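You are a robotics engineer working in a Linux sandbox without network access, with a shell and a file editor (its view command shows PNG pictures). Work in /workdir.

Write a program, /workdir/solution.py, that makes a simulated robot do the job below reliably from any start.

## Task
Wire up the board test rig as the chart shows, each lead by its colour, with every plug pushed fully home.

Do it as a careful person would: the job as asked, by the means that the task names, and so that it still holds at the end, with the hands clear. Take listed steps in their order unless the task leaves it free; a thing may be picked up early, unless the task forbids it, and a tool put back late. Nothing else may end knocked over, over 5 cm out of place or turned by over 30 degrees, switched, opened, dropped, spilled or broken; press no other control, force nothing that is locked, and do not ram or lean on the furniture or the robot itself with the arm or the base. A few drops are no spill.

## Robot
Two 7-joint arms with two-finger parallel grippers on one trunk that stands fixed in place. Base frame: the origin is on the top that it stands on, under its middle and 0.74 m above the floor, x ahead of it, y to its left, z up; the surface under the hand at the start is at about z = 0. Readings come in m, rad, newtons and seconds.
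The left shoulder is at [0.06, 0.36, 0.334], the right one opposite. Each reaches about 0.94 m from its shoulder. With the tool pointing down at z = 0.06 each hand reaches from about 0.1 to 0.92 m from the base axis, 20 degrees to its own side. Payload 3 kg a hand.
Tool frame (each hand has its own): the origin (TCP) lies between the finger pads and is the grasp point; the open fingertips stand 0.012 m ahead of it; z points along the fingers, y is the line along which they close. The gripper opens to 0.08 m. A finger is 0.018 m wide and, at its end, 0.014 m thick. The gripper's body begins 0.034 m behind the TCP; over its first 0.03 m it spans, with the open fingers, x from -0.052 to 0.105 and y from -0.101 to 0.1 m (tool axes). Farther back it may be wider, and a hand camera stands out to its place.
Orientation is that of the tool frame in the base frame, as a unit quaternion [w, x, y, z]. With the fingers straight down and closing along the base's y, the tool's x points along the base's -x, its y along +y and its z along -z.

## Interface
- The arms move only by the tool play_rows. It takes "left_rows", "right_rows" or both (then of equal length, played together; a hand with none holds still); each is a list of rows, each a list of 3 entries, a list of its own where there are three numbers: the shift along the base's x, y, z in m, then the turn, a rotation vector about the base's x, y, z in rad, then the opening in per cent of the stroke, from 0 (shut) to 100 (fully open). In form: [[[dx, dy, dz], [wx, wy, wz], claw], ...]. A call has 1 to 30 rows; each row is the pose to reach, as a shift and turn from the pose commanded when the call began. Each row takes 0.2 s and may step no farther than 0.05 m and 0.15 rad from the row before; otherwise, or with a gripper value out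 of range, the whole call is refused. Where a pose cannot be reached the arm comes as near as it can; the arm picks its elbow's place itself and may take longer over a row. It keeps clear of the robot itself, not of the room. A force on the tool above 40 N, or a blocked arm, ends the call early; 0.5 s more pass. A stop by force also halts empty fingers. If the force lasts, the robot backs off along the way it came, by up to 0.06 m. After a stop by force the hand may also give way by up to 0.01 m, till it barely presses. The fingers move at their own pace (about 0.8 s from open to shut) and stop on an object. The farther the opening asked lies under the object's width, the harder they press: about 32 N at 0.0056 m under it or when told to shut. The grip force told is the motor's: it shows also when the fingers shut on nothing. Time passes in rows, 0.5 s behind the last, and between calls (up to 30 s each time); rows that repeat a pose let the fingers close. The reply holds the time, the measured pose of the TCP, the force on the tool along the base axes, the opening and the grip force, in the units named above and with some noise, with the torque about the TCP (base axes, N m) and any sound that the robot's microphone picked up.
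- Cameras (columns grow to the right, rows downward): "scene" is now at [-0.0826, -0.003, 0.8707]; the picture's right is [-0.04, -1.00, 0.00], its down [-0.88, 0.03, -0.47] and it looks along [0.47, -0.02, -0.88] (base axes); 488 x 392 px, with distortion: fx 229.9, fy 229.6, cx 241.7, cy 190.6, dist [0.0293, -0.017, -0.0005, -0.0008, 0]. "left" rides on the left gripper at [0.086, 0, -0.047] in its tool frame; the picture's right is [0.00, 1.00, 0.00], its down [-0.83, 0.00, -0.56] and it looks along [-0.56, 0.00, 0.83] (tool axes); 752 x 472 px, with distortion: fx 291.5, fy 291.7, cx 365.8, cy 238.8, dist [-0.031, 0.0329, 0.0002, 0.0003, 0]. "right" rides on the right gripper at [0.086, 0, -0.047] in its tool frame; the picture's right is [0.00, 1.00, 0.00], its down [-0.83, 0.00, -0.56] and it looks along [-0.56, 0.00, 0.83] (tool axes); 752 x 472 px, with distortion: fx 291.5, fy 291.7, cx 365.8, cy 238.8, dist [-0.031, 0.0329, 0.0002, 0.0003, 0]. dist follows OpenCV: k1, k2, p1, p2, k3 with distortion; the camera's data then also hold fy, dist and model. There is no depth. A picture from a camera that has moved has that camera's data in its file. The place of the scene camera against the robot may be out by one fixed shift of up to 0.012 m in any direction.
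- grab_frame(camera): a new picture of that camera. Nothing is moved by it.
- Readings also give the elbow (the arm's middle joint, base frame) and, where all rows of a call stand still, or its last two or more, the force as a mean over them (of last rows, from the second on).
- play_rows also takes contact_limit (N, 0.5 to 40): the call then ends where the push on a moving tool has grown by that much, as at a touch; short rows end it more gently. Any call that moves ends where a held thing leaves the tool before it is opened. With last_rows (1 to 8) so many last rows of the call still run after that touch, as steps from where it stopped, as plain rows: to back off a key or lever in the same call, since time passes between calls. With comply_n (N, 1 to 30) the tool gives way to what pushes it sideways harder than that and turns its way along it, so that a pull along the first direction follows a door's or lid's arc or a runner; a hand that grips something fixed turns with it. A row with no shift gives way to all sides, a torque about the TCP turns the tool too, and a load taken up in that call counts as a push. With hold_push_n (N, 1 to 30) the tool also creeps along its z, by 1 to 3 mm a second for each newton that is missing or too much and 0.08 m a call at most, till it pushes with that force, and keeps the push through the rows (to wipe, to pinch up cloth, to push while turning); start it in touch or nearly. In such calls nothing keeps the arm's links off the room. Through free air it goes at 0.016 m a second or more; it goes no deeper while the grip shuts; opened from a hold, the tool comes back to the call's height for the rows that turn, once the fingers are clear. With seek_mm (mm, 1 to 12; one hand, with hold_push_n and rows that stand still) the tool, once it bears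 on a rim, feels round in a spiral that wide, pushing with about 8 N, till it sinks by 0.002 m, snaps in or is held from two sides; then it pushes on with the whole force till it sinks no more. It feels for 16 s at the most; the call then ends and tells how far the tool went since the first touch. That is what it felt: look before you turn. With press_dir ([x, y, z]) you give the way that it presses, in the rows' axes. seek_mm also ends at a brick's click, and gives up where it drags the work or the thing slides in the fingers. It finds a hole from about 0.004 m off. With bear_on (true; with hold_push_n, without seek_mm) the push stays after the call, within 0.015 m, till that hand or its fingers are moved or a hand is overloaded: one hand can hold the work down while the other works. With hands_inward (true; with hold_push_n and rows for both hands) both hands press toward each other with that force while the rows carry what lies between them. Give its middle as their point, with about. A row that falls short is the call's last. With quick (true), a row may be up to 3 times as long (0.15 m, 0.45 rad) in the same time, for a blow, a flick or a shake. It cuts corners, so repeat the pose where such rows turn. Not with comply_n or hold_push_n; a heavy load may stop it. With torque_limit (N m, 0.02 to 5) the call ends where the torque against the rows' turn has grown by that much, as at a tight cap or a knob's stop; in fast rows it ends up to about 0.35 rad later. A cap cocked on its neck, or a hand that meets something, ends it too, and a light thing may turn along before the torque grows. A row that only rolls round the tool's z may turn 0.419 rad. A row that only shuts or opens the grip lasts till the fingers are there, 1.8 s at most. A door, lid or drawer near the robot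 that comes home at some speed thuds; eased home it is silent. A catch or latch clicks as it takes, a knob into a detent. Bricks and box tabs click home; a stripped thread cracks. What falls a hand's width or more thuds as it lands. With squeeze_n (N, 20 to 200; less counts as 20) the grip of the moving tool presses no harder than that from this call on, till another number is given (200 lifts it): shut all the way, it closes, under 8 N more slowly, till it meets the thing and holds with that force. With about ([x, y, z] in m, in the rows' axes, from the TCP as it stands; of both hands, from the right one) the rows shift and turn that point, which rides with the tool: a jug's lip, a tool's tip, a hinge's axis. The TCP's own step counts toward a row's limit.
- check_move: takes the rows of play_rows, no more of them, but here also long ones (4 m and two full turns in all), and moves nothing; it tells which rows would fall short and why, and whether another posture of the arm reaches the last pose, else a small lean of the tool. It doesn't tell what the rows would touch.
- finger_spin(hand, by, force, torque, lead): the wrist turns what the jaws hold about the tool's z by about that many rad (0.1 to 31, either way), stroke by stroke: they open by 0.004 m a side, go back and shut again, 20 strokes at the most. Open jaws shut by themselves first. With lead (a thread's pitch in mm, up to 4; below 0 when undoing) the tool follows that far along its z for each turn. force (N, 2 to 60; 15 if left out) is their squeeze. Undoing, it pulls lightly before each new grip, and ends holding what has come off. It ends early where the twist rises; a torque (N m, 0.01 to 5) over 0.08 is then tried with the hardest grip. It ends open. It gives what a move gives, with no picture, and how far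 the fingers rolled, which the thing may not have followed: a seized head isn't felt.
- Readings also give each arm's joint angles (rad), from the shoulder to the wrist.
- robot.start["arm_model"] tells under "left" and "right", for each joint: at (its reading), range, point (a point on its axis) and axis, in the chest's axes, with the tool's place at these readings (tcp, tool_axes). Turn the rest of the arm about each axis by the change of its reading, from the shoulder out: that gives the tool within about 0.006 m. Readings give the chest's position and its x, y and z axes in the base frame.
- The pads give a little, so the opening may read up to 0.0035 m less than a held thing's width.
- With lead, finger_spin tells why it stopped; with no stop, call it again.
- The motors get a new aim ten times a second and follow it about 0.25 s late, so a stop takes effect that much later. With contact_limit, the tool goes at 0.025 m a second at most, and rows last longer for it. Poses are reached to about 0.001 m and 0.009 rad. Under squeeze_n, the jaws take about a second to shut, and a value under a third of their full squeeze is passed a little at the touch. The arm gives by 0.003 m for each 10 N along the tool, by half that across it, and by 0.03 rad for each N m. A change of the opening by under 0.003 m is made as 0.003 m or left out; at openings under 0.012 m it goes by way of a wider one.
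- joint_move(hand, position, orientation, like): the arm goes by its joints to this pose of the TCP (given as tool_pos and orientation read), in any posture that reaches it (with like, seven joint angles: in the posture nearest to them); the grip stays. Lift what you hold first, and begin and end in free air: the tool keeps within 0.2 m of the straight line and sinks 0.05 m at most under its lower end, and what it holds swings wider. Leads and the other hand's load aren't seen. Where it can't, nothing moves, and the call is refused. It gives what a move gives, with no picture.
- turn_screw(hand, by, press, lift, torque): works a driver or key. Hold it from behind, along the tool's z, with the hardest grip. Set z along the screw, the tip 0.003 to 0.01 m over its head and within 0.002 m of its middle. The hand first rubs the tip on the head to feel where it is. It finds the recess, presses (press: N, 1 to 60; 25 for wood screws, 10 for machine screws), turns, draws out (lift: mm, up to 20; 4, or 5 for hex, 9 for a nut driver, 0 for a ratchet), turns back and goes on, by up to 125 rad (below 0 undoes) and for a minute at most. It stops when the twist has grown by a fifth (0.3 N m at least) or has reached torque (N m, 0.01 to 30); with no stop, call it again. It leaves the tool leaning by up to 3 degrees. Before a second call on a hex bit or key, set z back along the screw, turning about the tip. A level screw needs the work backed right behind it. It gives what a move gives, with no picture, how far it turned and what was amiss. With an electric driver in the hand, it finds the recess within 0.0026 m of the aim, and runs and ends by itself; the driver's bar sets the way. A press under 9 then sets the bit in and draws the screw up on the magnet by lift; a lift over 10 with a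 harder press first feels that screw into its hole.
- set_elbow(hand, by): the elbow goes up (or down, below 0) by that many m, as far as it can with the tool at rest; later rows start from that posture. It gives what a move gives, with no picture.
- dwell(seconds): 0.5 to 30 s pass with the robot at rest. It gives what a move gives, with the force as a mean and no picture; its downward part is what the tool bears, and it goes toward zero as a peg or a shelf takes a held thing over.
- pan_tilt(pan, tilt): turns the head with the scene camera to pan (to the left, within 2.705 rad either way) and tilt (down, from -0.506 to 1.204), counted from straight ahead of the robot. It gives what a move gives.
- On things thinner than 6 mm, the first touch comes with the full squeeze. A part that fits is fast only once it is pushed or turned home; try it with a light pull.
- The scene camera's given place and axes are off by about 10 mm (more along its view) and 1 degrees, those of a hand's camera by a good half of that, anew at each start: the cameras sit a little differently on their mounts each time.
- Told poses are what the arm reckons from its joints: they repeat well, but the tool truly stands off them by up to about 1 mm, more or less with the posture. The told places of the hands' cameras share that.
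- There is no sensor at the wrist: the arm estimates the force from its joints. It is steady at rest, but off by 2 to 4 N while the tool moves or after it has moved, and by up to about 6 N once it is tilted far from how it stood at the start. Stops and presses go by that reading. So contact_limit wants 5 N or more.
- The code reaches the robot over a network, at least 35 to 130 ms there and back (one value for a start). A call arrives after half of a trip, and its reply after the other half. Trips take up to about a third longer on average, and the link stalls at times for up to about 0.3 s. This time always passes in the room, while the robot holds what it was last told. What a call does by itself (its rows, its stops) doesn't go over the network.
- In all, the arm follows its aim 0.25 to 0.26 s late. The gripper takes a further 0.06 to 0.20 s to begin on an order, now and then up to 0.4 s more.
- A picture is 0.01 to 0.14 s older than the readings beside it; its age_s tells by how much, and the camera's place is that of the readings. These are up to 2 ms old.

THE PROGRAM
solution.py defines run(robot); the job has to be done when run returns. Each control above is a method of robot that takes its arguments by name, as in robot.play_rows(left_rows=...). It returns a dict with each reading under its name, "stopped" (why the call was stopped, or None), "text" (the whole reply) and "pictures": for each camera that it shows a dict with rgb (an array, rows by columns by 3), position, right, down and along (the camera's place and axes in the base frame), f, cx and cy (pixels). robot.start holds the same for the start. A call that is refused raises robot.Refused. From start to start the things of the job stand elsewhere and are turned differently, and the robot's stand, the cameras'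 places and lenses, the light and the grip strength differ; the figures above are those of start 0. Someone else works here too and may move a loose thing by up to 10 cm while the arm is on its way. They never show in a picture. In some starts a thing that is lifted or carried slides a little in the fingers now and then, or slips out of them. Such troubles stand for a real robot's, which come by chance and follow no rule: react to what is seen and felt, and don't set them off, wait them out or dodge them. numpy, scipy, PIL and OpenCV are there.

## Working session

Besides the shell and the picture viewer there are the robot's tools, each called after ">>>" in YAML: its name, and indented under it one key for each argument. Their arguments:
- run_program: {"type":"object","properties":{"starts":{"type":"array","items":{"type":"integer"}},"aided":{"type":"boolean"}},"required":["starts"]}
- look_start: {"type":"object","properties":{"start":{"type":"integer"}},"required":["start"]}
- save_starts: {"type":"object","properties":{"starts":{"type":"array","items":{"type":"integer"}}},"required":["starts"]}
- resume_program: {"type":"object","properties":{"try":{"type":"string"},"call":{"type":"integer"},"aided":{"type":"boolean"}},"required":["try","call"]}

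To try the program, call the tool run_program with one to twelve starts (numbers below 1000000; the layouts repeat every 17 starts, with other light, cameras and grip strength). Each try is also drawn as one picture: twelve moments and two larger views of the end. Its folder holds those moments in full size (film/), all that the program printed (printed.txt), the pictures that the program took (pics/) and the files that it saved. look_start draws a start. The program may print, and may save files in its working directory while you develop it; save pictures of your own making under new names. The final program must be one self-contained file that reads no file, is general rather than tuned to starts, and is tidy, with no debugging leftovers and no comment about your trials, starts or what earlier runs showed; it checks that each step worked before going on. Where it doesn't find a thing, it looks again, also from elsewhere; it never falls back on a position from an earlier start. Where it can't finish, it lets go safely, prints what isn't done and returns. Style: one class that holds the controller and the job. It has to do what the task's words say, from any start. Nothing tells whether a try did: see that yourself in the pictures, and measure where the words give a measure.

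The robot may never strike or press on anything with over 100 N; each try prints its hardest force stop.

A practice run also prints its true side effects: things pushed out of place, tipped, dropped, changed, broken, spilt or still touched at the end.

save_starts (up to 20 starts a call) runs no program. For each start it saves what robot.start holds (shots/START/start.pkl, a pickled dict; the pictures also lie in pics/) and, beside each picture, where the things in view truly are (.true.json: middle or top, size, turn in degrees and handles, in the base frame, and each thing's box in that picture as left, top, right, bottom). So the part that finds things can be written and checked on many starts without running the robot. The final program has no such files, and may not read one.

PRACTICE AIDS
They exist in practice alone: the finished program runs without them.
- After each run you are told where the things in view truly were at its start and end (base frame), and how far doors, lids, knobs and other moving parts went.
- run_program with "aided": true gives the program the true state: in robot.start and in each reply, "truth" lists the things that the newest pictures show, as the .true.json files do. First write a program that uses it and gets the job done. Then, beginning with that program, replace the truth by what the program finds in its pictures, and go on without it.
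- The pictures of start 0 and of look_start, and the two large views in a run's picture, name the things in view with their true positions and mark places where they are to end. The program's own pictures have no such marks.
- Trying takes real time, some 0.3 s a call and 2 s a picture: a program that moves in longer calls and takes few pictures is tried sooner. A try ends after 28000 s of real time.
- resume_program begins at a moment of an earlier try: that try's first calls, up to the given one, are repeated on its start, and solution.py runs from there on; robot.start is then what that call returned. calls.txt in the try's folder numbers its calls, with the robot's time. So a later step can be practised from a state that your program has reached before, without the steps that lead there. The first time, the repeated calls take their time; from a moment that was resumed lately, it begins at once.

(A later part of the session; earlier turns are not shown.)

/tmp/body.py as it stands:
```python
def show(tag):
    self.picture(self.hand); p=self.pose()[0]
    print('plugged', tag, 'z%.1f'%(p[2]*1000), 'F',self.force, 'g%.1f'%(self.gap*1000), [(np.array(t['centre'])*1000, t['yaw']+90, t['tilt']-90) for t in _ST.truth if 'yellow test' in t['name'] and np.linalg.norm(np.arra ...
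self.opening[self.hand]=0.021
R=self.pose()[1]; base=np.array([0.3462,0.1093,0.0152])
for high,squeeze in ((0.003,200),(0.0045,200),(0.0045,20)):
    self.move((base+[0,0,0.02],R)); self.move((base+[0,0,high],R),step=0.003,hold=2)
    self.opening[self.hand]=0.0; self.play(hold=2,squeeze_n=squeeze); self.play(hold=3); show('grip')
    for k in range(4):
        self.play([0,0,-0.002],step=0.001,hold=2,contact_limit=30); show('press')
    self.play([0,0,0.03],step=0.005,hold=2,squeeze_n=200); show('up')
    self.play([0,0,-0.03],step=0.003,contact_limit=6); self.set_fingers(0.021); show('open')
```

```bash
cd /workdir; cat src/f_plug.py
```

```text
# ---------------------------------------------------------------- seeing the plugs

def body_points(shape):
    """Points on a plug's body, a box with rounded edges, in the plug's frame."""
    normals = box_points((-1, 1), (-1, 1), (-1, 1), 0.9)
    normals /= np.linalg.norm(normals, axis=1, keepdims=True)
    normals = np.vstack([normals, np.eye(3), -np.eye(3)])
    corners = box_points((EDGE_RADIUS - BODY_LENGTH, -EDGE_RADIUS),
                         np.array([-1, 1]) * (shape.half_width - EDGE_RADIUS),
                         np.array([-1, 1]) * (shape.half_height - EDGE_RADIUS), 1.0)
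    return (corners[:, None] + EDGE_RADIUS * normals).reshape(-1, 3)


def outline(view, pose, shape, count=72):
    """Points of the body's outline (plug's frame) with their outward normals in the picture."""
    points = body_points(shape)
    pixels = project(view, place(pose, points))
    hull = cv2.convexHull(pixels.astype(np.float32), returnPoints=False)[:, 0]
    hull = np.r_[hull, hull[0]]
    way = np.r_[0, np.cumsum(np.linalg.norm(np.diff(pixels[hull], axis=0), axis=1))]
    stops = np.linspace(0, way[-1], count, endpoint=False)
    points = np.column_stack([np.interp(stops, way, axis) for axis in points[hull].T])
    pixels = project(view, place(pose, points))
    normals = (np.roll(pixels, -1, 0) - np.roll(pixels, 1, 0))[:, ::-1] * [1, -1]
    normals /= np.linalg.norm(normals, axis=1, keepdims=True) + 1e-9
    boot = place(pose, [[-BODY_LENGTH, 0, 0], [-BODY_LENGTH - BOOT_LENGTH - 0.006, 0, -0.001]])
    boot_radius = 0.0038 * view.lens[0, 0] / max(within(view.pose, boot[0])[2], 0.02)
    free = (segment_distance(pixels, *project(view, boot)) > boot_radius) & in_picture(view, pixels)
    return points[free], normals[free]


def edge_drops(share, pixels, normals, span):
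    """How steeply the share falls outward at offsets of up to span pixels from each outline point."""
    offsets = np.arange(-span - 1, span + 1.01, 0.25)
    profiles = sample(share, pixels[:, None] + offsets[:, None] * normals[:, None])
    return offsets[4:-4], profiles[:, :-8] - profiles[:, 8:]


def fit_plug(view, grey, colour, pose, spread, reach):
    """Moves a plug's pose till its outline lies on the edges in a picture.

    spread is how far the pose may be off along and about the plug's axes, and reach how many
    pixels off the plug is looked for. Gives the pose and which points of the outline fit.
    """
    def moved(step):
        pivot = np.array([-BODY_LENGTH / 2, 0, 0])
        rotation = turn(step[3:] * spread[3:])
        return compose(pose, (pivot + step[:3] * spread[:3] - rotation @ pivot, rotation))

    share = colour_share(view.rgb, grey, colour, shades=True)
    step, spread = np.zeros(6), np.asarray(spread, float)
    for span in (None, 3.0, 2.0, 1.5):
        points, normals = outline(view, moved(step), PLUGS[colour])
        if len(points) < 10:
            return pose, np.zeros(1, bool)
        pixels, rows = project(view, place(moved(step), points)), np.arange(len(points))
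        offsets, drops = edge_drops(share, pixels, normals, span or reach)
        if span is None:
            shifts = box_points((-reach, reach), (-reach, reach), (0, 0), 0.5)[::2, :2]
            shifts = shifts[np.linalg.norm(shifts, axis=1) < reach]
            columns = np.round(4 * (shifts @ normals.T + reach)).astype(int)
            support = np.sqrt(np.maximum(drops - 0.04, 0))[rows, columns].sum(1)
            edges, found = pixels + shifts[support.argmax()], rows >= 0
        else:
            best = np.argmax(drops * np.exp(-0.5 * (offsets / span) ** 2), axis=1)
            weights = np.maximum(drops, 0) ** 2 * (np.abs(offsets - offsets[best, None]) < 1.3) + 1e-9
            edges = pixels + normals * (weights @ offsets / weights.sum(1))[:, None]
            found = drops[rows, best] > 0.17

        def misfit(trial):
            return np.sum((project(view, place(moved(trial), points)) - edges) * normals, axis=1)

        def residuals(trial):
            error = misfit(trial)[found] / ((span or reach) / 2.5)
            return np.r_[np.sign(error) * np.sqrt(np.log1p(error ** 2)), trial]

        step = least_squares(residuals, step, max_nfev=8).x
    return moved(step), found & (np.abs(misfit(step)) < 1.0)


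def bench_map(view, rig, plugged):
    """The bench round the camera as seen from above, 1 mm to a pixel, with the part that is in sight."""
    camera = within(rig, view.pose[0])
    reach = min(1.1 * camera[2], 0.34)
    depth = np.clip(0.16 - camera[0], 0.2, rig[0][0] - 0.13)
    grid = plane_grid(place(rig, [-0.003, camera[1] + reach, 0.007]), -0.001 * rig[1][:, 1],
                      -0.001 * rig[1][:, 0], int(2000 * reach), int(1000 * depth))
    pixels = project(view, grid)
    hidden = np.zeros(view.rgb.shape[:2], np.uint8)
    for name in plugged:
        block = box_points((-0.036, 0), (-0.009, 0.009), (-0.008, 0.008), 1.0)
        block = project(view, place((socket_point(rig, name), rig[1]), block))
        cv2.fillConvexPoly(hidden, cv2.convexHull(block.astype(np.int32)), 1)
    under_fingers = pixels[..., 1] < view.lens[1, 2] + 0.34 * view.lens[1, 1]
    shown = in_picture(view, pixels) & under_fingers
    seen = shown & (sample(hidden, pixels, cv2.INTER_NEAREST) == 0)
    shown[-1] = shown[:, 0] = shown[:, -1] = False
    rgb = sample(view.rgb, pixels)
    tint = np.median(rgb[seen], axis=0) if seen.any() else np.ones(3)
    light = np.where(seen, rgb.mean(2), tint.mean()).astype(np.uint8)
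    grey = cv2.medianBlur(light, 61)[..., None] * tint / max(tint.mean(), 1)
    inner = cv2.erode(shown.astype(np.uint8), np.ones((45, 45), np.uint8))
    return SimpleNamespace(view=view, grid=grid, rgb=rgb, seen=seen, inner=inner, grey=grey, tint=tint)


def on_map(bench, point):
    """Whether a plug at a point would show on a bench map."""
    corner = bench.grid[0, 0]
    row, column = (round((point - corner) @ (step - corner) / 1e-6) for step in (bench.grid[1, 0], bench.grid[0, 1]))
    return row < bench.inner.shape[0] and 0 <= column < bench.inner.shape[1] and bench.inner[max(row, 0), column]


def plug_pattern(shape, yaw):
    """Weights that answer with 1 to a plug on the bench map, with its body's middle in the centre."""
    down, across = np.mgrid[-34:35, -34:35] * 0.001
    ahead = -down * np.cos(yaw) - across * np.sin(yaw)
    side = np.abs(down * np.sin(yaw) - across * np.cos(yaw))
    body = (np.abs(ahead) < 0.012) & (side < shape.half_width)
    flanks = body & (side > 0.003)
    tail = (ahead < -0.016) & (ahead > -0.032) & (side < 0.002)
    around = ((np.abs(ahead + 0.004) < 0.018) & (np.abs(side - shape.half_width - 0.008) < 0.002)
              | (np.abs(ahead - 0.023) < 0.003) & (side < shape.half_width))
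    parts = ((body, 0.3), (flanks, 0.5), (tail, 0.2), (around, -0.8))
    return sum(weight * part / part.sum() for part, weight in parts).astype(np.float32)


def grey_near(bench, point):
    nearest = np.linalg.norm(bench.grid[::4, ::4] - point, axis=-1).argmin()
    return bench.grey[::4, ::4].reshape(-1, 3)[nearest]


def find_plugs(bench, rig, colour):
    """The loose plugs of one colour in a view from above, the clearest first."""
    shape = PLUGS[colour]
    share = colour_share(bench.rgb, bench.grey, colour) * bench.seen
    yaws = np.arange(36) * np.pi / 18
    answers = np.array([cv2.filter2D(share, -1, plug_pattern(shape, yaw), borderType=cv2.BORDER_CONSTANT)
                        for yaw in yaws])
    best, plugs = answers.max(0) * bench.inner, []
    for _ in range(5):
        row, column = np.unravel_index(best.argmax(), best.shape)
        score = best[row, column]
        if score < 0.45:
            break
        cv2.circle(best, (int(column), int(row)), 11, 0, -1)
        middle = np.r_[bench.grid[row, column, :2], shape.half_height]
        rotation = rig[1] @ heading(yaws[answers[:, row, column].argmax()])
        pose, fits = fit_plug(bench.view, grey_near(bench, middle), colour,
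                              (middle + rotation[:, 0] * BODY_LENGTH / 2, rotation),
                              [0.004, 0.004, 0.001, 0.02, 0.02, 0.2], 5.0)
        middle = place(pose, [-BODY_LENGTH / 2, 0, 0])
        if fits.sum() > 0.5 * max(len(fits), 50) and all(
                np.linalg.norm(middle - other.middle) > 0.011 for other in plugs):
            plugs.append(SimpleNamespace(colour=colour, shape=shape, pose=pose, middle=middle,
                                         clarity=score + fits.mean()))
    return sorted(plugs, key=lambda plug: -plug.clarity)


def plug_at_socket(bench, socket, colour):
    """The plug of this colour that sticks in a socket, wholly or in part, in a view from above, or None."""
    shape, fitted = PLUGS[colour], []
    for back in (0.0, 0.006, 0.012):
        start = shifted(socket, -back * socket[1][:, 0])
        pose, fits = fit_plug(bench.view, grey_near(bench, start[0] - [0.03, 0, 0]), colour, start,
                              [0.003, 0.001, 0.0005, 0.02, 0.02, 0.05], 4.0)
        out = -within(socket, pose[0])[0]
        if fits.sum() > 0.4 * max(len(fits), 50) and -0.003 < out < shape.pin:
            fitted.append(SimpleNamespace(colour=colour, shape=shape, pose=pose, clarity=fits.mean(), out=out, bench=bench,
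                                          middle=place(pose, [-BODY_LENGTH / 2, 0, 0])))
    return max(fitted, key=lambda plug: plug.clarity, default=None)


def lead_masks(bench):
    """Where each lead shows on the bench map; dark patches that only line another lead are its shadow."""
    masks = {}
    for colour in PLUGS:
        grey = cv2.dilate(bench.grey, np.ones((51, 51))) if colour == "white" else bench.grey
        score = colour_score(bench.rgb, grey, colour)
        shares = {"black": (0.45, 0.55), "white": (0.08, 0.35)}.get(colour, (0.25, 1.0))
        least, most = np.interp(shares, (0, 1), COLOUR_SCALES[colour])
        mask = (score > np.clip(0.55 * cv2.dilate(score, np.ones((7, 7))), least, most)) & bench.seen
        masks[colour] = cv2.morphologyEx(mask.astype(np.uint8), cv2.MORPH_OPEN, np.ones((2, 2)))
    others = cv2.dilate(sum(masks.values()) - masks["black"], np.ones((13, 13)))
    count, labels = cv2.connectedComponents(masks["black"])
    masks["black"] *= np.bincount(labels[others == 0], minlength=count)[labels] > 20
    return masks


def map_leads(bench, rig, plugged):
    """For each colour, the points of the bench map that its lead covers and which of them are as wide as a plug.

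    A lead that is plugged in hangs above the bench near the rig, so its points are also given at that height.
    """
    camera, leads = bench.view.pose[0], {}
    for colour, mask in lead_masks(bench).items():
        wide = cv2.morphologyEx(mask, cv2.MORPH_OPEN, cv2.getStructuringElement(cv2.MORPH_ELLIPSE, (9, 9))) > 0
        points = raised = bench.grid[mask > 0]
        hangs = colour in plugged.values()
        for _ in range(2 * hangs):
            height = np.interp(-within(rig, raised)[:, 0], (0.045, 0.16), (SOCKET_HEIGHT, 0.007))
            raised = camera + (points - camera) * ((camera[2] - height) / (camera[2] - points[:, 2]))[:, None]
        done = list(plugged.values()).count(colour) == 2
        leads[colour] = SimpleNamespace(points=points, raised=raised, wide=wide[mask > 0] & (not done), hangs=hangs)
    return leads


def follow_cable(plug, points):
    """Frames 1 cm apart along a plug's axis and on along its cable, each facing the way to the plug's pin."""
    frames = [(place(plug.pose, [-back, 0, 0]), heading(yaw_of(plug.pose[1]))) for back in (0.014, 0.024, 0.034)]
    hidden = 0
    while len(frames) < 25 and hidden < 4:
        x, y, _ = within(frames[-1], points).T
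        ahead = (np.abs(np.hypot(x, y) - 0.01) < 0.002) & (np.abs(y) < -0.7 * x)
        hidden = 0 if ahead.sum() > 3 else hidden + 1
        rotation = frames[-1][1] @ heading(0 if hidden else np.median(np.arctan(y[ahead] / x[ahead])))
        frames.append((frames[-1][0] - 0.01 * rotation[:, 0], rotation))
    return frames[:len(frames) - hidden]


def crossings(loose):
    """The pairs of colours whose loose leads cross each other."""
    def straddles(first, second):
        along, offset = np.diff(first, axis=0)[:, None], second - first[:-1, None]
        left = along[..., 0] * offset[..., 1] > along[..., 1] * offset[..., 0]
        return left[:, 1:] != left[:, :-1]

    lines = [(colour, np.array([point for point, _ in plug.cable])) for colour in loose for plug in loose[colour]]
    return {frozenset((first, second)) for (first, a), (second, b) in itertools.combinations(lines, 2)
            if first != second and (straddles(a, b) & straddles(b, a).T).any()}


def survey_plug(plug, leads):
    """Notes a plug's cable and what is in the fingers' way near it: other plugs, lying and hanging cables."""
    shape, plug.cable, plug.crowding = plug.shape, follow_cable(plug, leads[plug.colour].points), {}
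    bodies, lying, hanging = [], [], []
    for colour, lead in leads.items():
        x, y, _ = within(plug.pose, lead.points).T
        beside = (x > -BODY_LENGTH - BOOT_LENGTH) & (x < 0.003) & (np.abs(y) < shape.half_width + 0.003)
        own = (x > -0.002) & (x < shape.pin + 0.003) & (np.abs(y) < shape.half_width) & (colour in ("white", "black"))
        if colour == "black":
            own |= beside & (np.abs(y) > shape.half_width - 0.001)
        if colour == plug.colour:
            own |= beside
            for (start, _), (end, _) in zip(plug.cable, plug.cable[1:]):
                own |= segment_distance(lead.points[:, :2], start[:2], end[:2]) < 0.005
        on_top = np.sum(beside & ~own & (np.abs(y) < 0.004)) > 15
        bodies.append(lead.points[~own & lead.wide])
        lying.append(lead.raised[~own & (lead.raised[:, 2] < 0.022)])
        hanging.append(lead.raised[~own & (lead.hangs or on_top)])
        near = ~own & (np.abs(x + GRIP_BACK) < 0.016) & (np.abs(y) < 0.026)
        plug.crowding[colour] = min(near.sum() / 100, 0.6) + min(np.sum(near & lead.wide) / 30, 1.5) + on_top
    plug.bodies, plug.lying, plug.hanging = np.vstack(bodies), np.vstack(lying), np.vstack(hanging)


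def laid_plug(point):
    """What is known of a plug that has been laid down and not yet seen again."""
    return SimpleNamespace(middle=point, cable=[(point, np.eye(3))], crowding={})


def area_within(points, frame, xs, half_width):
    """How many square millimetres the points of a bench map cover in a strip along a frame's x axis."""
    x, y, _ = within(frame, points).T
    return int(np.sum((x > xs[0]) & (x < xs[1]) & (np.abs(y) < half_width)))
```

```bash
cd /workdir; cat src/g_plan.py
```

```text
# ---------------------------------------------------------------- choosing grasps

HAND_POINTS = np.vstack([
    box_points((-0.022, 0.022), (-0.101, 0.101), (-0.034, -0.034), 0.011),
    box_points((-0.028, 0.028), (-0.103, 0.103), (-0.075, -0.055), 0.03),
    box_points((-0.052, -0.029), (-0.018, 0.018), (-0.045, -0.045), 0.004),
    box_points((-0.052, -0.052), (-0.018, 0.018), (-0.082, -0.045), 0.012),
    box_points((0.094, 0.094), (-0.022, 0.022), (-0.049, -0.049), 0.011),
    box_points((0.109, 0.109), (-0.022, 0.022), (-0.068, -0.068), 0.011)])


def clearance(tool, opening, rig, plugged):
    """How far the hand stays from the instruments and the plugs in them, at a pose and straight above it."""
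    outer = opening / 2 + FINGER_THICKNESS
    fingers = box_points((-0.009, 0.009), (-outer, outer), (-0.034, 0.012), 0.015)
    x, y, z = within(rig, place(tool, np.vstack([HAND_POINTS, fingers]))).T[..., None]
    blocks = [(0.0, right - 0.008, left + 0.008, top) for right, left, top in INSTRUMENTS]
    blocks += [(0.042, SOCKETS[name] - 0.008, SOCKETS[name] + 0.008, SOCKET_HEIGHT + 0.006) for name in plugged]
    depth, right, left, top = np.array(blocks).T
    gaps = np.maximum([-depth - x, np.maximum(right - y, y - left), z - top], 0)
    return np.linalg.norm(gaps, axis=0).min()


def grasp_pose(plug, grasp):
    """The tool's pose for a grasp on a lying plug or its cable."""
    point = place(plug, grasp.point)
    point[2] = grasp.height + 0.012 * np.cos(grasp.tilt) + 0.009 * np.sin(grasp.tilt)
    return point, fingers_down(yaw_of(plug[1]) + grasp.yaw, grasp.tilt)


def under_fingers(points, tool, opening, margin=0.0):
    """The area of a bench map's points that lies under or between the open fingers."""
    frame = tool[0], heading(yaw_of(-tool[1]))
    return area_within(points, frame, (-0.011 - 2 * margin, 0.014 + margin), opening / 2 + FINGER_THICKNESS + margin)


def make_grasp(plug, point, yaw, skew, tilt, width):
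    """A grasp at a point and yaw in the plug's frame. On the body, the fingertips stay above lying cables."""
    on_body = point[0] > -BODY_LENGTH and np.linalg.norm(point) < BODY_LENGTH
    grasp = SimpleNamespace(point=point, yaw=yaw + skew, tilt=tilt, on_body=on_body, height=0.0012 if on_body else 0.0003,
                            behind=0.007, ahead=plug.pose[1][:, 0],
                            opening=(width + 0.018 * abs(np.sin(skew))) / np.cos(skew) + 0.009)
    tool = grasp_pose(plug.pose, grasp)
    grasp.bodies = under_fingers(plug.bodies, tool, grasp.opening)
    grasp.lying = under_fingers(plug.lying, tool, grasp.opening, 0.001)
    grasp.hanging = under_fingers(plug.hanging, tool, grasp.opening, 0.003)
    if on_body and grasp.lying > 12:
        grasp.height = 0.0042
    grasp.tool = grasp_pose(plug.pose, grasp)
    return grasp


def can_take(arm, rig, plugged, grasp):
    """Whether the wrist can turn that far, which is farther inward than outward, and the hand has room."""
    return (-1.6 < inward(arm) * yaw_of(-grasp.tool[1]) < 2.9
            and clearance(grasp.tool, grasp.opening, rig, plugged) > 0.0045)


def misses_near(tool, missed):
    return sum(np.linalg.norm(tool[0][:2] - point[:2]) < 0.008 for point in missed)


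def hold_on(tool, plug, grasp):
    """The pose in the tool of a plug that lay flat and that the fingers have centred and squared."""
    rotation = heading(yaw_of(-tool[1]))
    front = np.r_[tool[0][:2], plug.shape.half_height] - rotation @ grasp.point
    return compose(invert(tool), (front, rotation))


def plugging_grasp(arm, rig, plugged, missed, plug, name):
    """The cost of the best grasp with which this arm can take a plug and push it into a socket, and that grasp."""
    options, point, socket = [], np.array([-GRIP_BACK, 0, 0]), (socket_point(rig, name), rig[1])
    for share, tilt in itertools.product(np.arange(0, 0.81, 0.2), np.arange(0.25, 0.56, 0.025)):
        skew = -np.clip(yaw_of(plug.pose[1]), -share, share)
        grasp = make_grasp(plug, point, 0.0, skew, tilt, 2 * plug.shape.half_width)
        home = compose(socket, invert(hold_on(grasp.tool, plug, grasp)))
        if (grasp.bodies < 10 and misses_near(grasp.tool, missed) < 2 and can_take(arm, rig, plugged, grasp)
                and clearance(home, 2 * plug.shape.half_width + 0.009, rig, []) > 0.002):
            cost = 3 * tilt + 3 * skew ** 2 + share / 10 + (grasp.lying > 12) + min(grasp.hanging / 50, 4)
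            options.append((cost, grasp, home))
    options = sorted(options, key=lambda option: option[0])[:25]
    costs = [cost + max(least_strain(arm, pose) for pose in (grasp.tool, shifted(grasp.tool, [0, 0, 0.11]), home))
             for cost, grasp, home in options]
    return (min(costs), options[np.argmin(costs)][1]) if options and min(costs) < 10 else (np.inf, None)


def socket_grasp(rig, plug, socket):
    """The most upright grasp on a plug in a socket that leaves the hand room to push it home."""
    grasp = SimpleNamespace(point=np.array([-GRIP_BACK, 0, 0]), yaw=0.0, on_body=True, behind=0.007,
                            height=SOCKET_HEIGHT - plug.shape.half_height + 0.0012,
                            opening=2 * plug.shape.half_width + 0.009)
    for grasp.tilt in np.arange(0.25, 0.56, 0.025):
        if clearance(grasp_pose(socket, grasp), grasp.opening, rig, []) > 0.002:
            break
    grasp.tool = grasp_pose((plug.pose[0], socket[1]), grasp)
    return grasp


def fetching_grasp(arm, rig, plugged, missed, plug):
    """The cost of the best grasp anywhere on a plug or its cable, to bring it to a better place, and that grasp."""
    options = []
    for index, frame in enumerate(plug.cable[:20]):
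        point, rotation = compose(invert(plug.pose), frame)
        width = 2 * plug.shape.half_width if index < 2 else 0.007
        for skew, tilt in itertools.product(np.arange(-0.9, 0.91, 0.3), (0.0, 0.2, 0.4)):
            grasp = make_grasp(plug, point, yaw_of(rotation), skew, tilt, width)
            grasp.behind, grasp.ahead = 0.01 * index, frame[1][:, 0]
            if can_take(arm, rig, plugged, grasp):
                options.append((grasp.bodies / 4 + grasp.lying / (150 if grasp.on_body else 25) + grasp.hanging / 50
                                + 4 * np.sin(skew) ** 2 + tilt + 3 * misses_near(grasp.tool, missed)
                                + (0 if grasp.on_body else 0.5 + 0.2 * index), grasp))
    options = sorted(options, key=lambda option: option[0])[:50]
    costs = [cost + max(least_strain(arm, shifted(grasp.tool, [0, 0, up])) for up in (0, 0.11)) for cost, grasp in options]
    return (min(costs), options[np.argmin(costs)][1]) if options and min(costs) < 60 else (np.inf, None)


def sweep_start(rig, plugged, plug, tool):
    """How far aside the shut fingers come down, clear of the hanging cables, to push them out of the way."""
    options = [(np.inf, np.zeros(3))]
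    for distance, angle in itertools.product(np.arange(0, 0.046, 0.0075), np.arange(16) * np.pi / 8):
        shift = distance * rig[1] @ heading(angle)[:, 0]
        start = shifted(tool, shift + [0, 0, 0.01])
        if clearance(start, 0.0, rig, plugged) > 0.004:
            taut = max(distance * np.cos(angle), 0)
            options.append((under_fingers(plug.hanging, start, 0.0, 0.003) / 25 + 25 * distance + 80 * taut, shift))
    return min(options, key=lambda option: option[0])[1]


# ---------------------------------------------------------------- choosing places

def rig_y(rig, plug):
    return within(rig, plug.middle)[1]


def clear_spots(rig, bench, colour, wanted, other_end):
    """Places for a plug to lie in front of the rig, with their costs, the best first.

    A good place is clear of the other leads, near the rig's y = wanted, and on that side of the
    lead's other end, which is at y = other_end.
    """
    others = [lead for name, lead in bench.leads.items() if name != colour]
    unseen = bench.grid[~bench.seen][::9]
    points = within(rig, np.vstack([lead.raised for lead in others] + [unseen]))
    weights = np.concatenate([np.full(len(lead.raised), 1.5 + 2 * lead.hangs) + lead.wide for lead in others]
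                             + [np.full(len(unseen), 2.0)])
    options = []
    for depth, y in itertools.product(np.arange(0.08, 0.161, 0.01), wanted + np.arange(-0.14, 0.141, 0.007)):
        if SLOTS[0] - 0.04 < y < SLOTS[-1] + 0.04:
            covered = weights @ np.exp(-((points[:, 0] + depth) / 0.03) ** 2 - ((points[:, 1] - y) / 0.028) ** 2) / 200
            width = (y - other_end) * np.sign(wanted - other_end)
            cost = (covered + 8 * abs(y - wanted) + 8 * abs(depth - 0.09) + (width < 0)
                    + 80 * max(0.045 - abs(width), 0) + 30 * max(abs(width) - 0.22, 0))
            options.append((cost, place(rig, [-depth, y, 0])))
    return sorted(options, key=lambda option: option[0])


def laying_pose(arm, spots, grasp):
    """The cost of the best of some spots for a held plug, and the tool's pose that lays it there, facing the rig."""
    options = []
    for cost, spot in spots[:120:2]:
        pose = spot + [-grasp.behind, 0, min(grasp.tool[0][2], 0.017)], fingers_down(0, grasp.tilt)
        options.append((cost + least_strain(arm, pose) / 3, pose))
    return min(options, key=lambda option: option[0])


def lifting_path(arm, plug, grasp):
    """The cost of the best way to lift a whole lead by a plug, and its tool poses.

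    The hand goes up over the lead's bend, so that a lead that is hooked into it is not dragged toward the rig.
    """
    bend, side, options = plug.cable[:20][-1][0], inward(arm), []
    for x, aside in itertools.product((0.24, 0.28, 0.32, 0.36), (-0.1, -0.05, 0.0, 0.05, 0.1, 0.15)):
        path = [(np.array([x, bend[1] + aside * side, z]), fingers_down(side * yaw))
                for z, yaw in ((0.17, 0.8), (HANG_HEIGHT - grasp.behind, 2.1))]
        options.append((15 * np.linalg.norm((path[0][0] - bend)[:2]) + max(least_strain(arm, pose) for pose in path) / 3,
                        path))
    return min(options, key=lambda option: option[0])


def landing_path(arm, rig, spots, grasp):
    """The cost of the best spot for the far plug of a hanging lead, that spot, and the tool's poses to land it.

    The held plug is led round in a U. It always points the way it goes, so that the lead gets no twist.
    """
    side, top, options = inward(arm), HANG_HEIGHT - grasp.behind, []
    for cost, spot in spots[:90:3]:
        path = [(place((spot, rig[1]), [-back, side * aside, max(top - drop, 0.13)]),
                 rig[1] @ heading(0, -lean) @ fingers_down(side * yaw, grasp.tilt))
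                for back, aside, drop, yaw, lean in LANDING]
        options.append((cost + max(least_strain(arm, pose) for pose in path) / 3, spot, path))
    return min(options, key=lambda option: option[0])


def pair_up(rig, plugs, names):
    """Pairs of a plug and a socket's name, with costs: the lead's other plug is neither covered nor dragged along."""
    pairs = []
    for plug, name in itertools.product(plugs, names):
        cost = 2 * abs(SOCKETS[name] - rig_y(rig, plug))
        for other in plugs:
            if other is not plug:
                point = within(rig, other.middle)[:2]
                leg = np.array([[-0.07, SOCKETS[name]], [point[0] - 0.17, rig_y(rig, plug)]])
                gap = min(segment_distance(point, *leg), segment_distance(point, leg[0] * [0, 1], leg[0]))
                cost += 2.5 * np.exp(-(gap / 0.028) ** 2) + 12 * max(abs(SOCKETS[name] - point[1]) - 0.14, 0)
        pairs.append((cost, plug, name))
    return pairs


# ---------------------------------------------------------------- choosing the order

def lead_places(rig, plugs):
    """Points of a loose lead in the rig's frame, its plugs first: as it lies, and as it would lie in each slot."""
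    stops, ends = (0, 5, 10, 15), (plugs * 2)[:2]
    lying = [within(rig, plug.cable[:stop + 1][-1][0])[:2] for stop in stops for plug in ends]
    laid = [[-0.09 - 0.01 * stop, side * LEAD_WIDTH / 2] for stop in stops for side in (-1, 1)]
    return np.concatenate([[lying], laid + np.outer(SLOTS, [0, 1])[:, None]])


def covering(ends, places):
    """How badly a lead that hangs in a V between two points along the rig covers a loose lead in each place."""
    depth, aside = -places[..., 0], np.abs(places[..., 1] - np.mean(ends))
    outside = aside - np.interp(depth, (0.07, 0.2), (np.ptp(ends) / 2, 0.02))
    under = (np.exp(-(np.hypot(np.maximum(outside, 0), np.maximum(depth - 0.2, 0)) / 0.03) ** 2)
             * np.interp(-outside, (0.03, 0.07), (1.0, 0.5)))
    return 1.5 * under[:, :2].sum(1) + 0.3 * under[:, 2:].max(1)


def overlap(first, second):
    """How much two loose leads are in each other's way, for each pair of their places."""
    offsets = (first[:, None, :, None] - second[:, None]) / [0.06, 0.028]
    near = np.exp(-np.sum(offsets ** 2, -1))
    return 4 * np.maximum(near[:, :, :2].max((2, 3)), near[..., :2].max((2, 3))) + 1.0 * near.max((2, 3))


def next_action(rig, wiring, loose, linked, movable):
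    """The lead to go on with, the slot to move it to (None: it is plugged in), and whether it is lifted for that.

    A plugged lead hangs over the bench in front of its sockets, where plugs are then hard to take. So all
    orders are played through, in which the leads that would be covered may first be moved to a free slot.
    """
    ends = {colour: np.array([SOCKETS[name] for name in names]) for colour, names in wiring.items()}
    places = {colour: lead_places(rig, plugs) for colour, plugs in loose.items()}
    ys = {colour: places[colour][:, :2, 1].mean(1) for colour in loose}
    goals = {colour: np.clip(ys[colour], ends[colour].min(), ends[colour].max()) for colour in loose}
    far = {colour: np.interp(np.abs(ys[colour] - goals[colour]), (0.05, 0.19, 0.5), (0, 0.3, 6)) for colour in loose}
    covered = {(top, lead): covering(ends[top], places[lead]) for top in wiring for lead in loose}
    crowded = {pair: overlap(places[pair[0]], places[pair[1]]) for pair in itertools.permutations(loose, 2)}
    base_y = np.abs(np.r_[0, SLOTS] + rig[0][1])

    def hindered(top, lead, at):
        """A lead is covered by the one that is plugged in, or lies on that one's way to its sockets."""
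        return covered[top, lead] + ((ys[lead] - ys[top][at[top]]) * (ys[lead] - goals[top][at[top]]) < 0)

    def partners(lead, at):
        return [other for other in wiring if {lead, other} in linked and not at[lead] and not at.get(other)]

    def dragging(lead, others, at):
        """A lead on its way to its sockets drags a loose one that is hooked into it, and pulls on a plugged one."""
        way = abs(ys[lead][0] - ends[lead].mean())
        return sum(0.2 + 5 * way if other in others else 2.5 for other in partners(lead, at))

    def picking(lead, others, at):
        costs = [sum(plug.crowding.get(other, 0) for other in others if not at[other]) for plug in loose[lead]]
        return (min(costs) + 0.5 * max(costs)) * (not at[lead])

    def moving(lead, others, at):
        """The costs of moving a lead to each slot, and for which it has to be lifted rather than shifted."""
        lifted = np.abs(ys[lead] - ys[lead][0]) > (0 if partners(lead, at) else 0.2)
        for other in others:
            lifted |= (ys[other][at[other]] - ys[lead][0]) * (ys[other][at[other]] - ys[lead]) < 0
        barred = (base_y > np.where(lifted, 0.26, 0.49)) | lifted & (PLUGS[lead] is USB) | (lead not in movable)
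        upset = sum(2.5 if PLUGS[other] is USB else 0.7 for other in partners(lead, at) if other in others)
        return (1 + (0.3 + upset) * lifted + 100 * barred + sum(crowded[lead, other][:, at[other]] for other in others)
                + sum(covered[top, lead] for top in wiring if top != lead and top not in others)), lifted

    def outcome(order):
        at, total, actions = dict.fromkeys(order, 0), 0.0, []
        for turn_number, colour in enumerate(order):
            later = order[turn_number + 1:]
            for rank, lead in [*enumerate(later, 1), (0, colour)]:
                hooked = colour in partners(lead, at) if rank else partners(lead, at)
                if at[lead] or not (hooked or rank and hindered(colour, lead, at)[0] > 0.3):
                    continue
                others = [other for other in (colour, *later) if other != lead]
                costs, lifted = moving(lead, others, at)
                costs[0] = 2.5 * len(partners(lead, at))
                slot = np.argmin(costs + far[lead] + sum(hindered(top, lead, at) for top in others[:rank]))
                if slot:
                    total += costs[slot] + picking(lead, others, at) + 0.01 * len(later)
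                    at[lead] = slot
                    actions.append((lead, SLOTS[slot - 1], bool(lifted[slot])))
            total += (far[colour][at[colour]] + dragging(colour, later, at) + picking(colour, later, at)
                      + sum(hindered(colour, lead, at)[at[lead]] for lead in later))
            actions.append((colour, None, False))
        return total, actions

    return min(map(outcome, itertools.permutations(loose)), key=lambda result: result[0])[1][0]
```

```bash
cd /workdir; cat dev/hook.py dev/mk.sh dev/res.py; cat dev/ev.py; ls runs 2>/dev/null | tail -20; ls
```

```text
# ================= practice only
import pickle as _pk, functools as _ft, traceback as _tb
np.set_printoptions(precision=1, suppress=True, linewidth=250)
_LOG = []; _F = [None]; _ST = SimpleNamespace(n=0, pic=None, truth=None, clock=0)
def _say(*a): print(*a, file=_F[0], flush=True)
def _pose(p): return '%s e%s' % (np.asarray(p[0]) * 1000, Rotation.from_matrix(p[1]).as_euler('xyz', degrees=True))
def _fmt(v):
    if isinstance(v, tuple) and len(v) == 2 and getattr(v[1], 'shape', 0) == (3, 3): return _pose(v)
    if isinstance(v, np.ndarray): return str(v * 1000) if v.size <= 7 else 'arr'
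    if isinstance(v, SimpleNamespace):
        if hasattr(v, 'clarity'): return '<%s %s yaw %.0f c%.2f%s>' % (v.colour, v.middle * 1000, np.degrees(yaw_of(v.pose[1])), v.clarity, ' out %.1f' % (v.out * 1000) if hasattr(v, 'out') else '')
        if hasattr(v, 'tilt'): return '<at %s yaw %.1f tilt %.2f b%d l%d h%d>' % (v.point[:2] * 1000, v.yaw, v.tilt, v.bodies, v.lying, v.hanging)
        if hasattr(v, 'lifting'): return '%s %s %s >%s %s land %s cost %.1f' % ('PLUG' if v.name else 'FETCH', v.hand[0], _fmt(v.plug), v.name or '%.0f' % (v.spots[0][1][1] * 1000), _fmt(v.grasp), _fmt(getattr(v, 'far_spot', None)), v.cost)
        if hasattr(v, 'plugs'): return ' '.join(_fmt(p) for c in v.plugs for p in v.plugs[c])
        return '_'
    if isinstance(v, (list, tuple)): return '(' + ', '.join(_fmt(x) for x in v) + ')'
    if isinstance(v, set): return str([tuple(x) for x in v])
    if isinstance(v, dict): return '{}'
    if isinstance(v, float): return '%.3f' % v
    return str(v)[:60]
def _slim(v):
    if isinstance(v, SimpleNamespace):
        if hasattr(v, 'grid'): return ('bench', _slim(v.view))
        if hasattr(v, 'lifting'): return SimpleNamespace(**{k: _slim(x) for k, x in vars(v).items() if k != 'spots'})
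        if hasattr(v, 'lens') or hasattr(v, 'clarity'): return SimpleNamespace(**{k: x for k, x in vars(v).items() if k not in ('rgb', 'bench', 'bodies', 'lying', 'hanging')})
        return v
    if isinstance(v, np.ndarray): return v if v.size < 400 else None
    if isinstance(v, list) and len(v) > 100: return None
    if isinstance(v, (list, tuple)): return type(v)(_slim(x) for x in v)
    if isinstance(v, dict): return {k: _slim(x) for k, x in v.items()}
    return v if isinstance(v, (str, int, float, type(None), np.number)) else None
class _Proxy:
    def __init__(s, r): s.r = r; s.start = r.start; s.Refused = r.Refused
    def __getattr__(s, name):
        def call(**kw):
            _ST.n += 1
            try: l = getattr(s.r, name)(**kw)
            except s.r.Refused as e: _say('   #%d REFUSED' % _ST.n, name, e, np.array(kw.get('position', 0)) * 1000, np.array(kw.get('like', 0))); raise
            if name == 'grab_frame':
                _ST.pic = (_ST.n + 4, kw['camera']); _ST.truth = l.get('truth')
                _LOG.append(dict(f='pic', n=_ST.n, cam=kw['camera'], truth=_ST.truth, pic={k: v for k, v in l['pictures'][kw['camera']].items() if k != 'rgb'}))
                _say('   #%d PIC' % _ST.n); return l
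            h = kw.get('hand') or ('left' if 'left_rows' in kw else 'right'); _ST.clock = l['clock']
            cmd = np.array(kw[h + '_rows'][-1][0]) * 1000 if name == 'play_rows' else ''
            _say('   #%d %s %s t%.0f' % (_ST.n, name[:5], h[0], l['clock']), cmd, '->', np.array(l[h + '_tool_pos']) * 1000, 'F', np.array(l.get(h + '_mean force', l[h + '_force'])), 'g%.1f' % (l[h + '_finger_gap'] * 1000),
                 'q', np.array(l[h + '_joint angles']) if name != 'play_rows' or kw.get('contact_limit') == 10 else '', l.get('heard') or '', 'STOP ' + l['stopped'][:130] if l['stopped'] else '', l['text'][:300] if 'seek_mm' in kw else '')
            _LOG.append(dict(f='call', n=_ST.n, name=name, hand=h, state={k: v for k, v in l.items() if k not in ('pictures', 'text', 'truth')}))
            return l
        return call
def _wrap(f, method, before, cond=lambda a, k: True):
    @_ft.wraps(f)
    def g(*a, **k):
        b = a[1:] if method else a
        if before: _say('>', f.__name__, _fmt([x for x in b if not hasattr(x, 'grid') and not callable(x)]))
        try: r = f(*a, **k)
        except Exception as e:
            if before: _say('!!', f.__name__, repr(e))
            raise
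        if not cond(a, k): return r
        if f.__name__ == 'look': r.pic = _ST.pic; return r
        if f.__name__ == 'fit_plug': _say('=', 'fit', _pose(a[3]), '->', _pose(r[0]), '%d/%d' % (r[1].sum(), len(r[1])))
        elif r is not None or not before: _say('=', f.__name__, _fmt(r))
        _LOG.append(dict(f=f.__name__, n=_ST.n, args=_slim(b), kw=k, ret=_slim(r), pic=_ST.pic))
        if f.__name__ in ('take', 'aim') and _ST.truth:
            col = b[0].colour if f.__name__ != 'look_down' else 'none'
            _say('  truth', [(np.array(t['centre']) * 1000, t['yaw'] + 90, t['tilt']) for t in _ST.truth if t['name'] == col + ' test plug'])
        return r
    return g
for _n in ('take', 'carry_out', 'lay_out', 'aim', 'enter', 'push_home', 'level', 'let_go', 'lay_down', 'shed_cable', 'reseat', 'inspect', 'measure_rig', 'locate', 'check_plugs', 'read_chart', 'pull_out'):
    if hasattr(RigWirer, _n): setattr(RigWirer, _n, _wrap(getattr(RigWirer, _n), True, True))
for _n in ('look_down', 'look'): setattr(RigWirer, _n, _wrap(getattr(RigWirer, _n), True, False))
for _n in ('adjust', 'socket_offset', 'next_action', 'crossings', 'sweep_start', 'laying_pose', 'plug_at_socket', 'hold_on'):
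    if _n != 'hold_on': globals()[_n] = _wrap(globals()[_n], False, False)
fit_plug = _wrap(fit_plug, False, False, lambda a, k: a[5] not in (4.0, 5.0))
def print(*a, _p=print, **k):
    if 'file' in k or str(a[0]).startswith(('plugged', 'Trace')): _p(*a, **k)
    else: _p('PRINT', *a, file=_F[0])
def run(robot):
    _F[0] = open('notes.txt', 'w'); w = RigWirer(_Proxy(robot))
    try: w.run()
    except Exception: _say(_tb.format_exc()); print('Trace', _tb.format_exc()[-400:])
    print('plugged', len(w.plugged), 't', _ST.clock, 'calls', _ST.n)
    _pk.dump(dict(log=_LOG, rigs=w.rigs, nominal=w.nominal, error=w.mount_error, plugged=w.plugged), open('log.pkl', 'wb'))
cd /workdir; cat src/[a-h]_*.py > dev/sol.py
if [ "$1" = final ]; then cp dev/sol.py solution.py; else cat dev/sol.py dev/hook.py $1 > solution.py; fi
python3 -c "import solution" && python3 -m pyflakes dev/sol.py 2>/dev/null; rm -rf __pycache__
# usage: res.py RUN call body.py  -> /tmp/ex.py (state of the run at that call + the experiment's body)
import sys; sys.path.insert(0,'/workdir/dev')
from viz import *
import re
run,call=sys.argv[1],int(sys.argv[2]); D=load(run)
st=[l for l in D['log'] if l['f']=='call' and l['n']<=call][-1]
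plugged={}
T=open(glob.glob('/workdir/runs/'+run)[0]+'/notes.txt').read(); T=T[:T.index('   #%d '%call)]
for blk in T.split('> carry_out')[1:]:
    m=re.match(r' \(PLUG \w <(\w+) .*?> >(.*?) <at',blk)
    if m and 'snap' in blk.replace('not snap',''): plugged[m.group(2)]=m.group(1)
L=lambda d:'{'+', '.join('%r: tuple(map(np.array, %r))'%(k,[np.asarray(x).tolist() for x in v]) for k,v in d.items())+'}'
s=f'''
def _exp(self):
    self.wiring = CHART; self.hand = {st['hand']!r}; self.plugged = {plugged!r}
    self.rigs = {L(D['rigs'])}
    self.nominal = {L(D['nominal'])}
    self.mount_error = {{k: np.array(v) for k, v in { {k:v.tolist() for k,v in D['error'].items()}!r}.items()}}
'''+''.join('    '+l for l in open(sys.argv[3]))+'''RigWirer.run = _exp
_i = RigWirer.__init__
def _init(self, robot):
    robot.start = dict(robot.start, pictures={h: dict(right=[1, 0, 0], down=[0, 1, 0], along=[0, 0, 1], position=[0, 0, 0]) for h in HANDS}); _i(self, robot)
RigWirer.__init__ = _init
'''
open('/tmp/ex.py','w').write(s); print(st['hand'],plugged)
import sys,re
for run in sys.argv[1:]:
    print('==',run); last=''; n=0; out=[]
    for l in open(f'/workdir/runs/{run}/notes.txt'):
        m=re.match(r'   #(\d+) ',l)
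        if m: n=int(m.group(1))
        l=re.sub(r'\s+',' ',l.strip())
        if l.startswith('> carry_out'):
            g=re.match(r'> carry_out \((\w+) (\w) <(\w+) \[ ?(\S+) (\S+) \S+ ?\] yaw (\S+) c(\S+)> >(.*?) <at \[ ?(\S+) .*?\] yaw (\S+) tilt (\S+) (.*)> land (.*) cost (\S+)\)',l).groups()
            land='' if g[12]=='None' else 'L%.0f,%.0f'%tuple(float(x) for x in g[12].strip('[] ').split()[:2])
            out.append(f"#{n} {'' if g[0]=='PLUG' else 'FETCH '}{g[1]} {g[2]} {float(g[3]):.0f},{float(g[4]):.0f} y{g[5]} c{float(g[6]):.1f} >{g[7].split()[-1]} {'@%.0f '%float(g[8]) if g[0]!='PLUG' else ''}s{g[9]} {g[11].replace('b0 ','').replace('l0 ','').replace('h0','')} {land}")
        elif l.startswith('!!'):
            msg=l.split(' ',2)[2]
            if msg!=last: out.append(f'   #{n} {l[:110].replace("RuntimeError","")}')
            last=msg; continue
        elif l.startswith(('> shed','> reseat','> pull_out')) or 'REFUSED' in l: out.append(f'   #{n} {l[:50]}')
        elif 'clock:' in l or ('STOP' in l and re.search('sank|felt|seek|spiral',l)): out.append(f'   #{n} seek')
        elif 'STOP' in l and 'changed by' not in l: out.append(f'   #{n} '+l[l.find('STOP'):][:100])
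        elif ' pop' in l: out.append(f'   #{n} POP')
        elif l.startswith("= next_action"): out.append("#"+l[13:])
        elif l.startswith("PRINT The"): out.append('   '+l[:70])
        elif 'thud' in l: out.append(f'   #{n} thud')
        last=''
    import os
    if os.environ.get('Q'): out=[o for i,o in enumerate(out) if 'seek' not in o and (o[0]!='#' or 'FETCH' in o or ' L' in o or any(x[0]!='#' and 'seek' not in x for x in __import__('itertools').takewhile(lambda x:x[0]!='#',out[i+1:])))]
    print('\n'.join(out))
016_start24
016_start29
016_start33
017_start18
017_start37
017_start41
017_start46
017_start48
018_start51
018_start58
019_start58
020_start58
021_start51
022_start20
022_start31
022_start35
022_start63
023_start18
024_start5
025_start5
dev
pics
runs
shots
solution.py
src
start0
```

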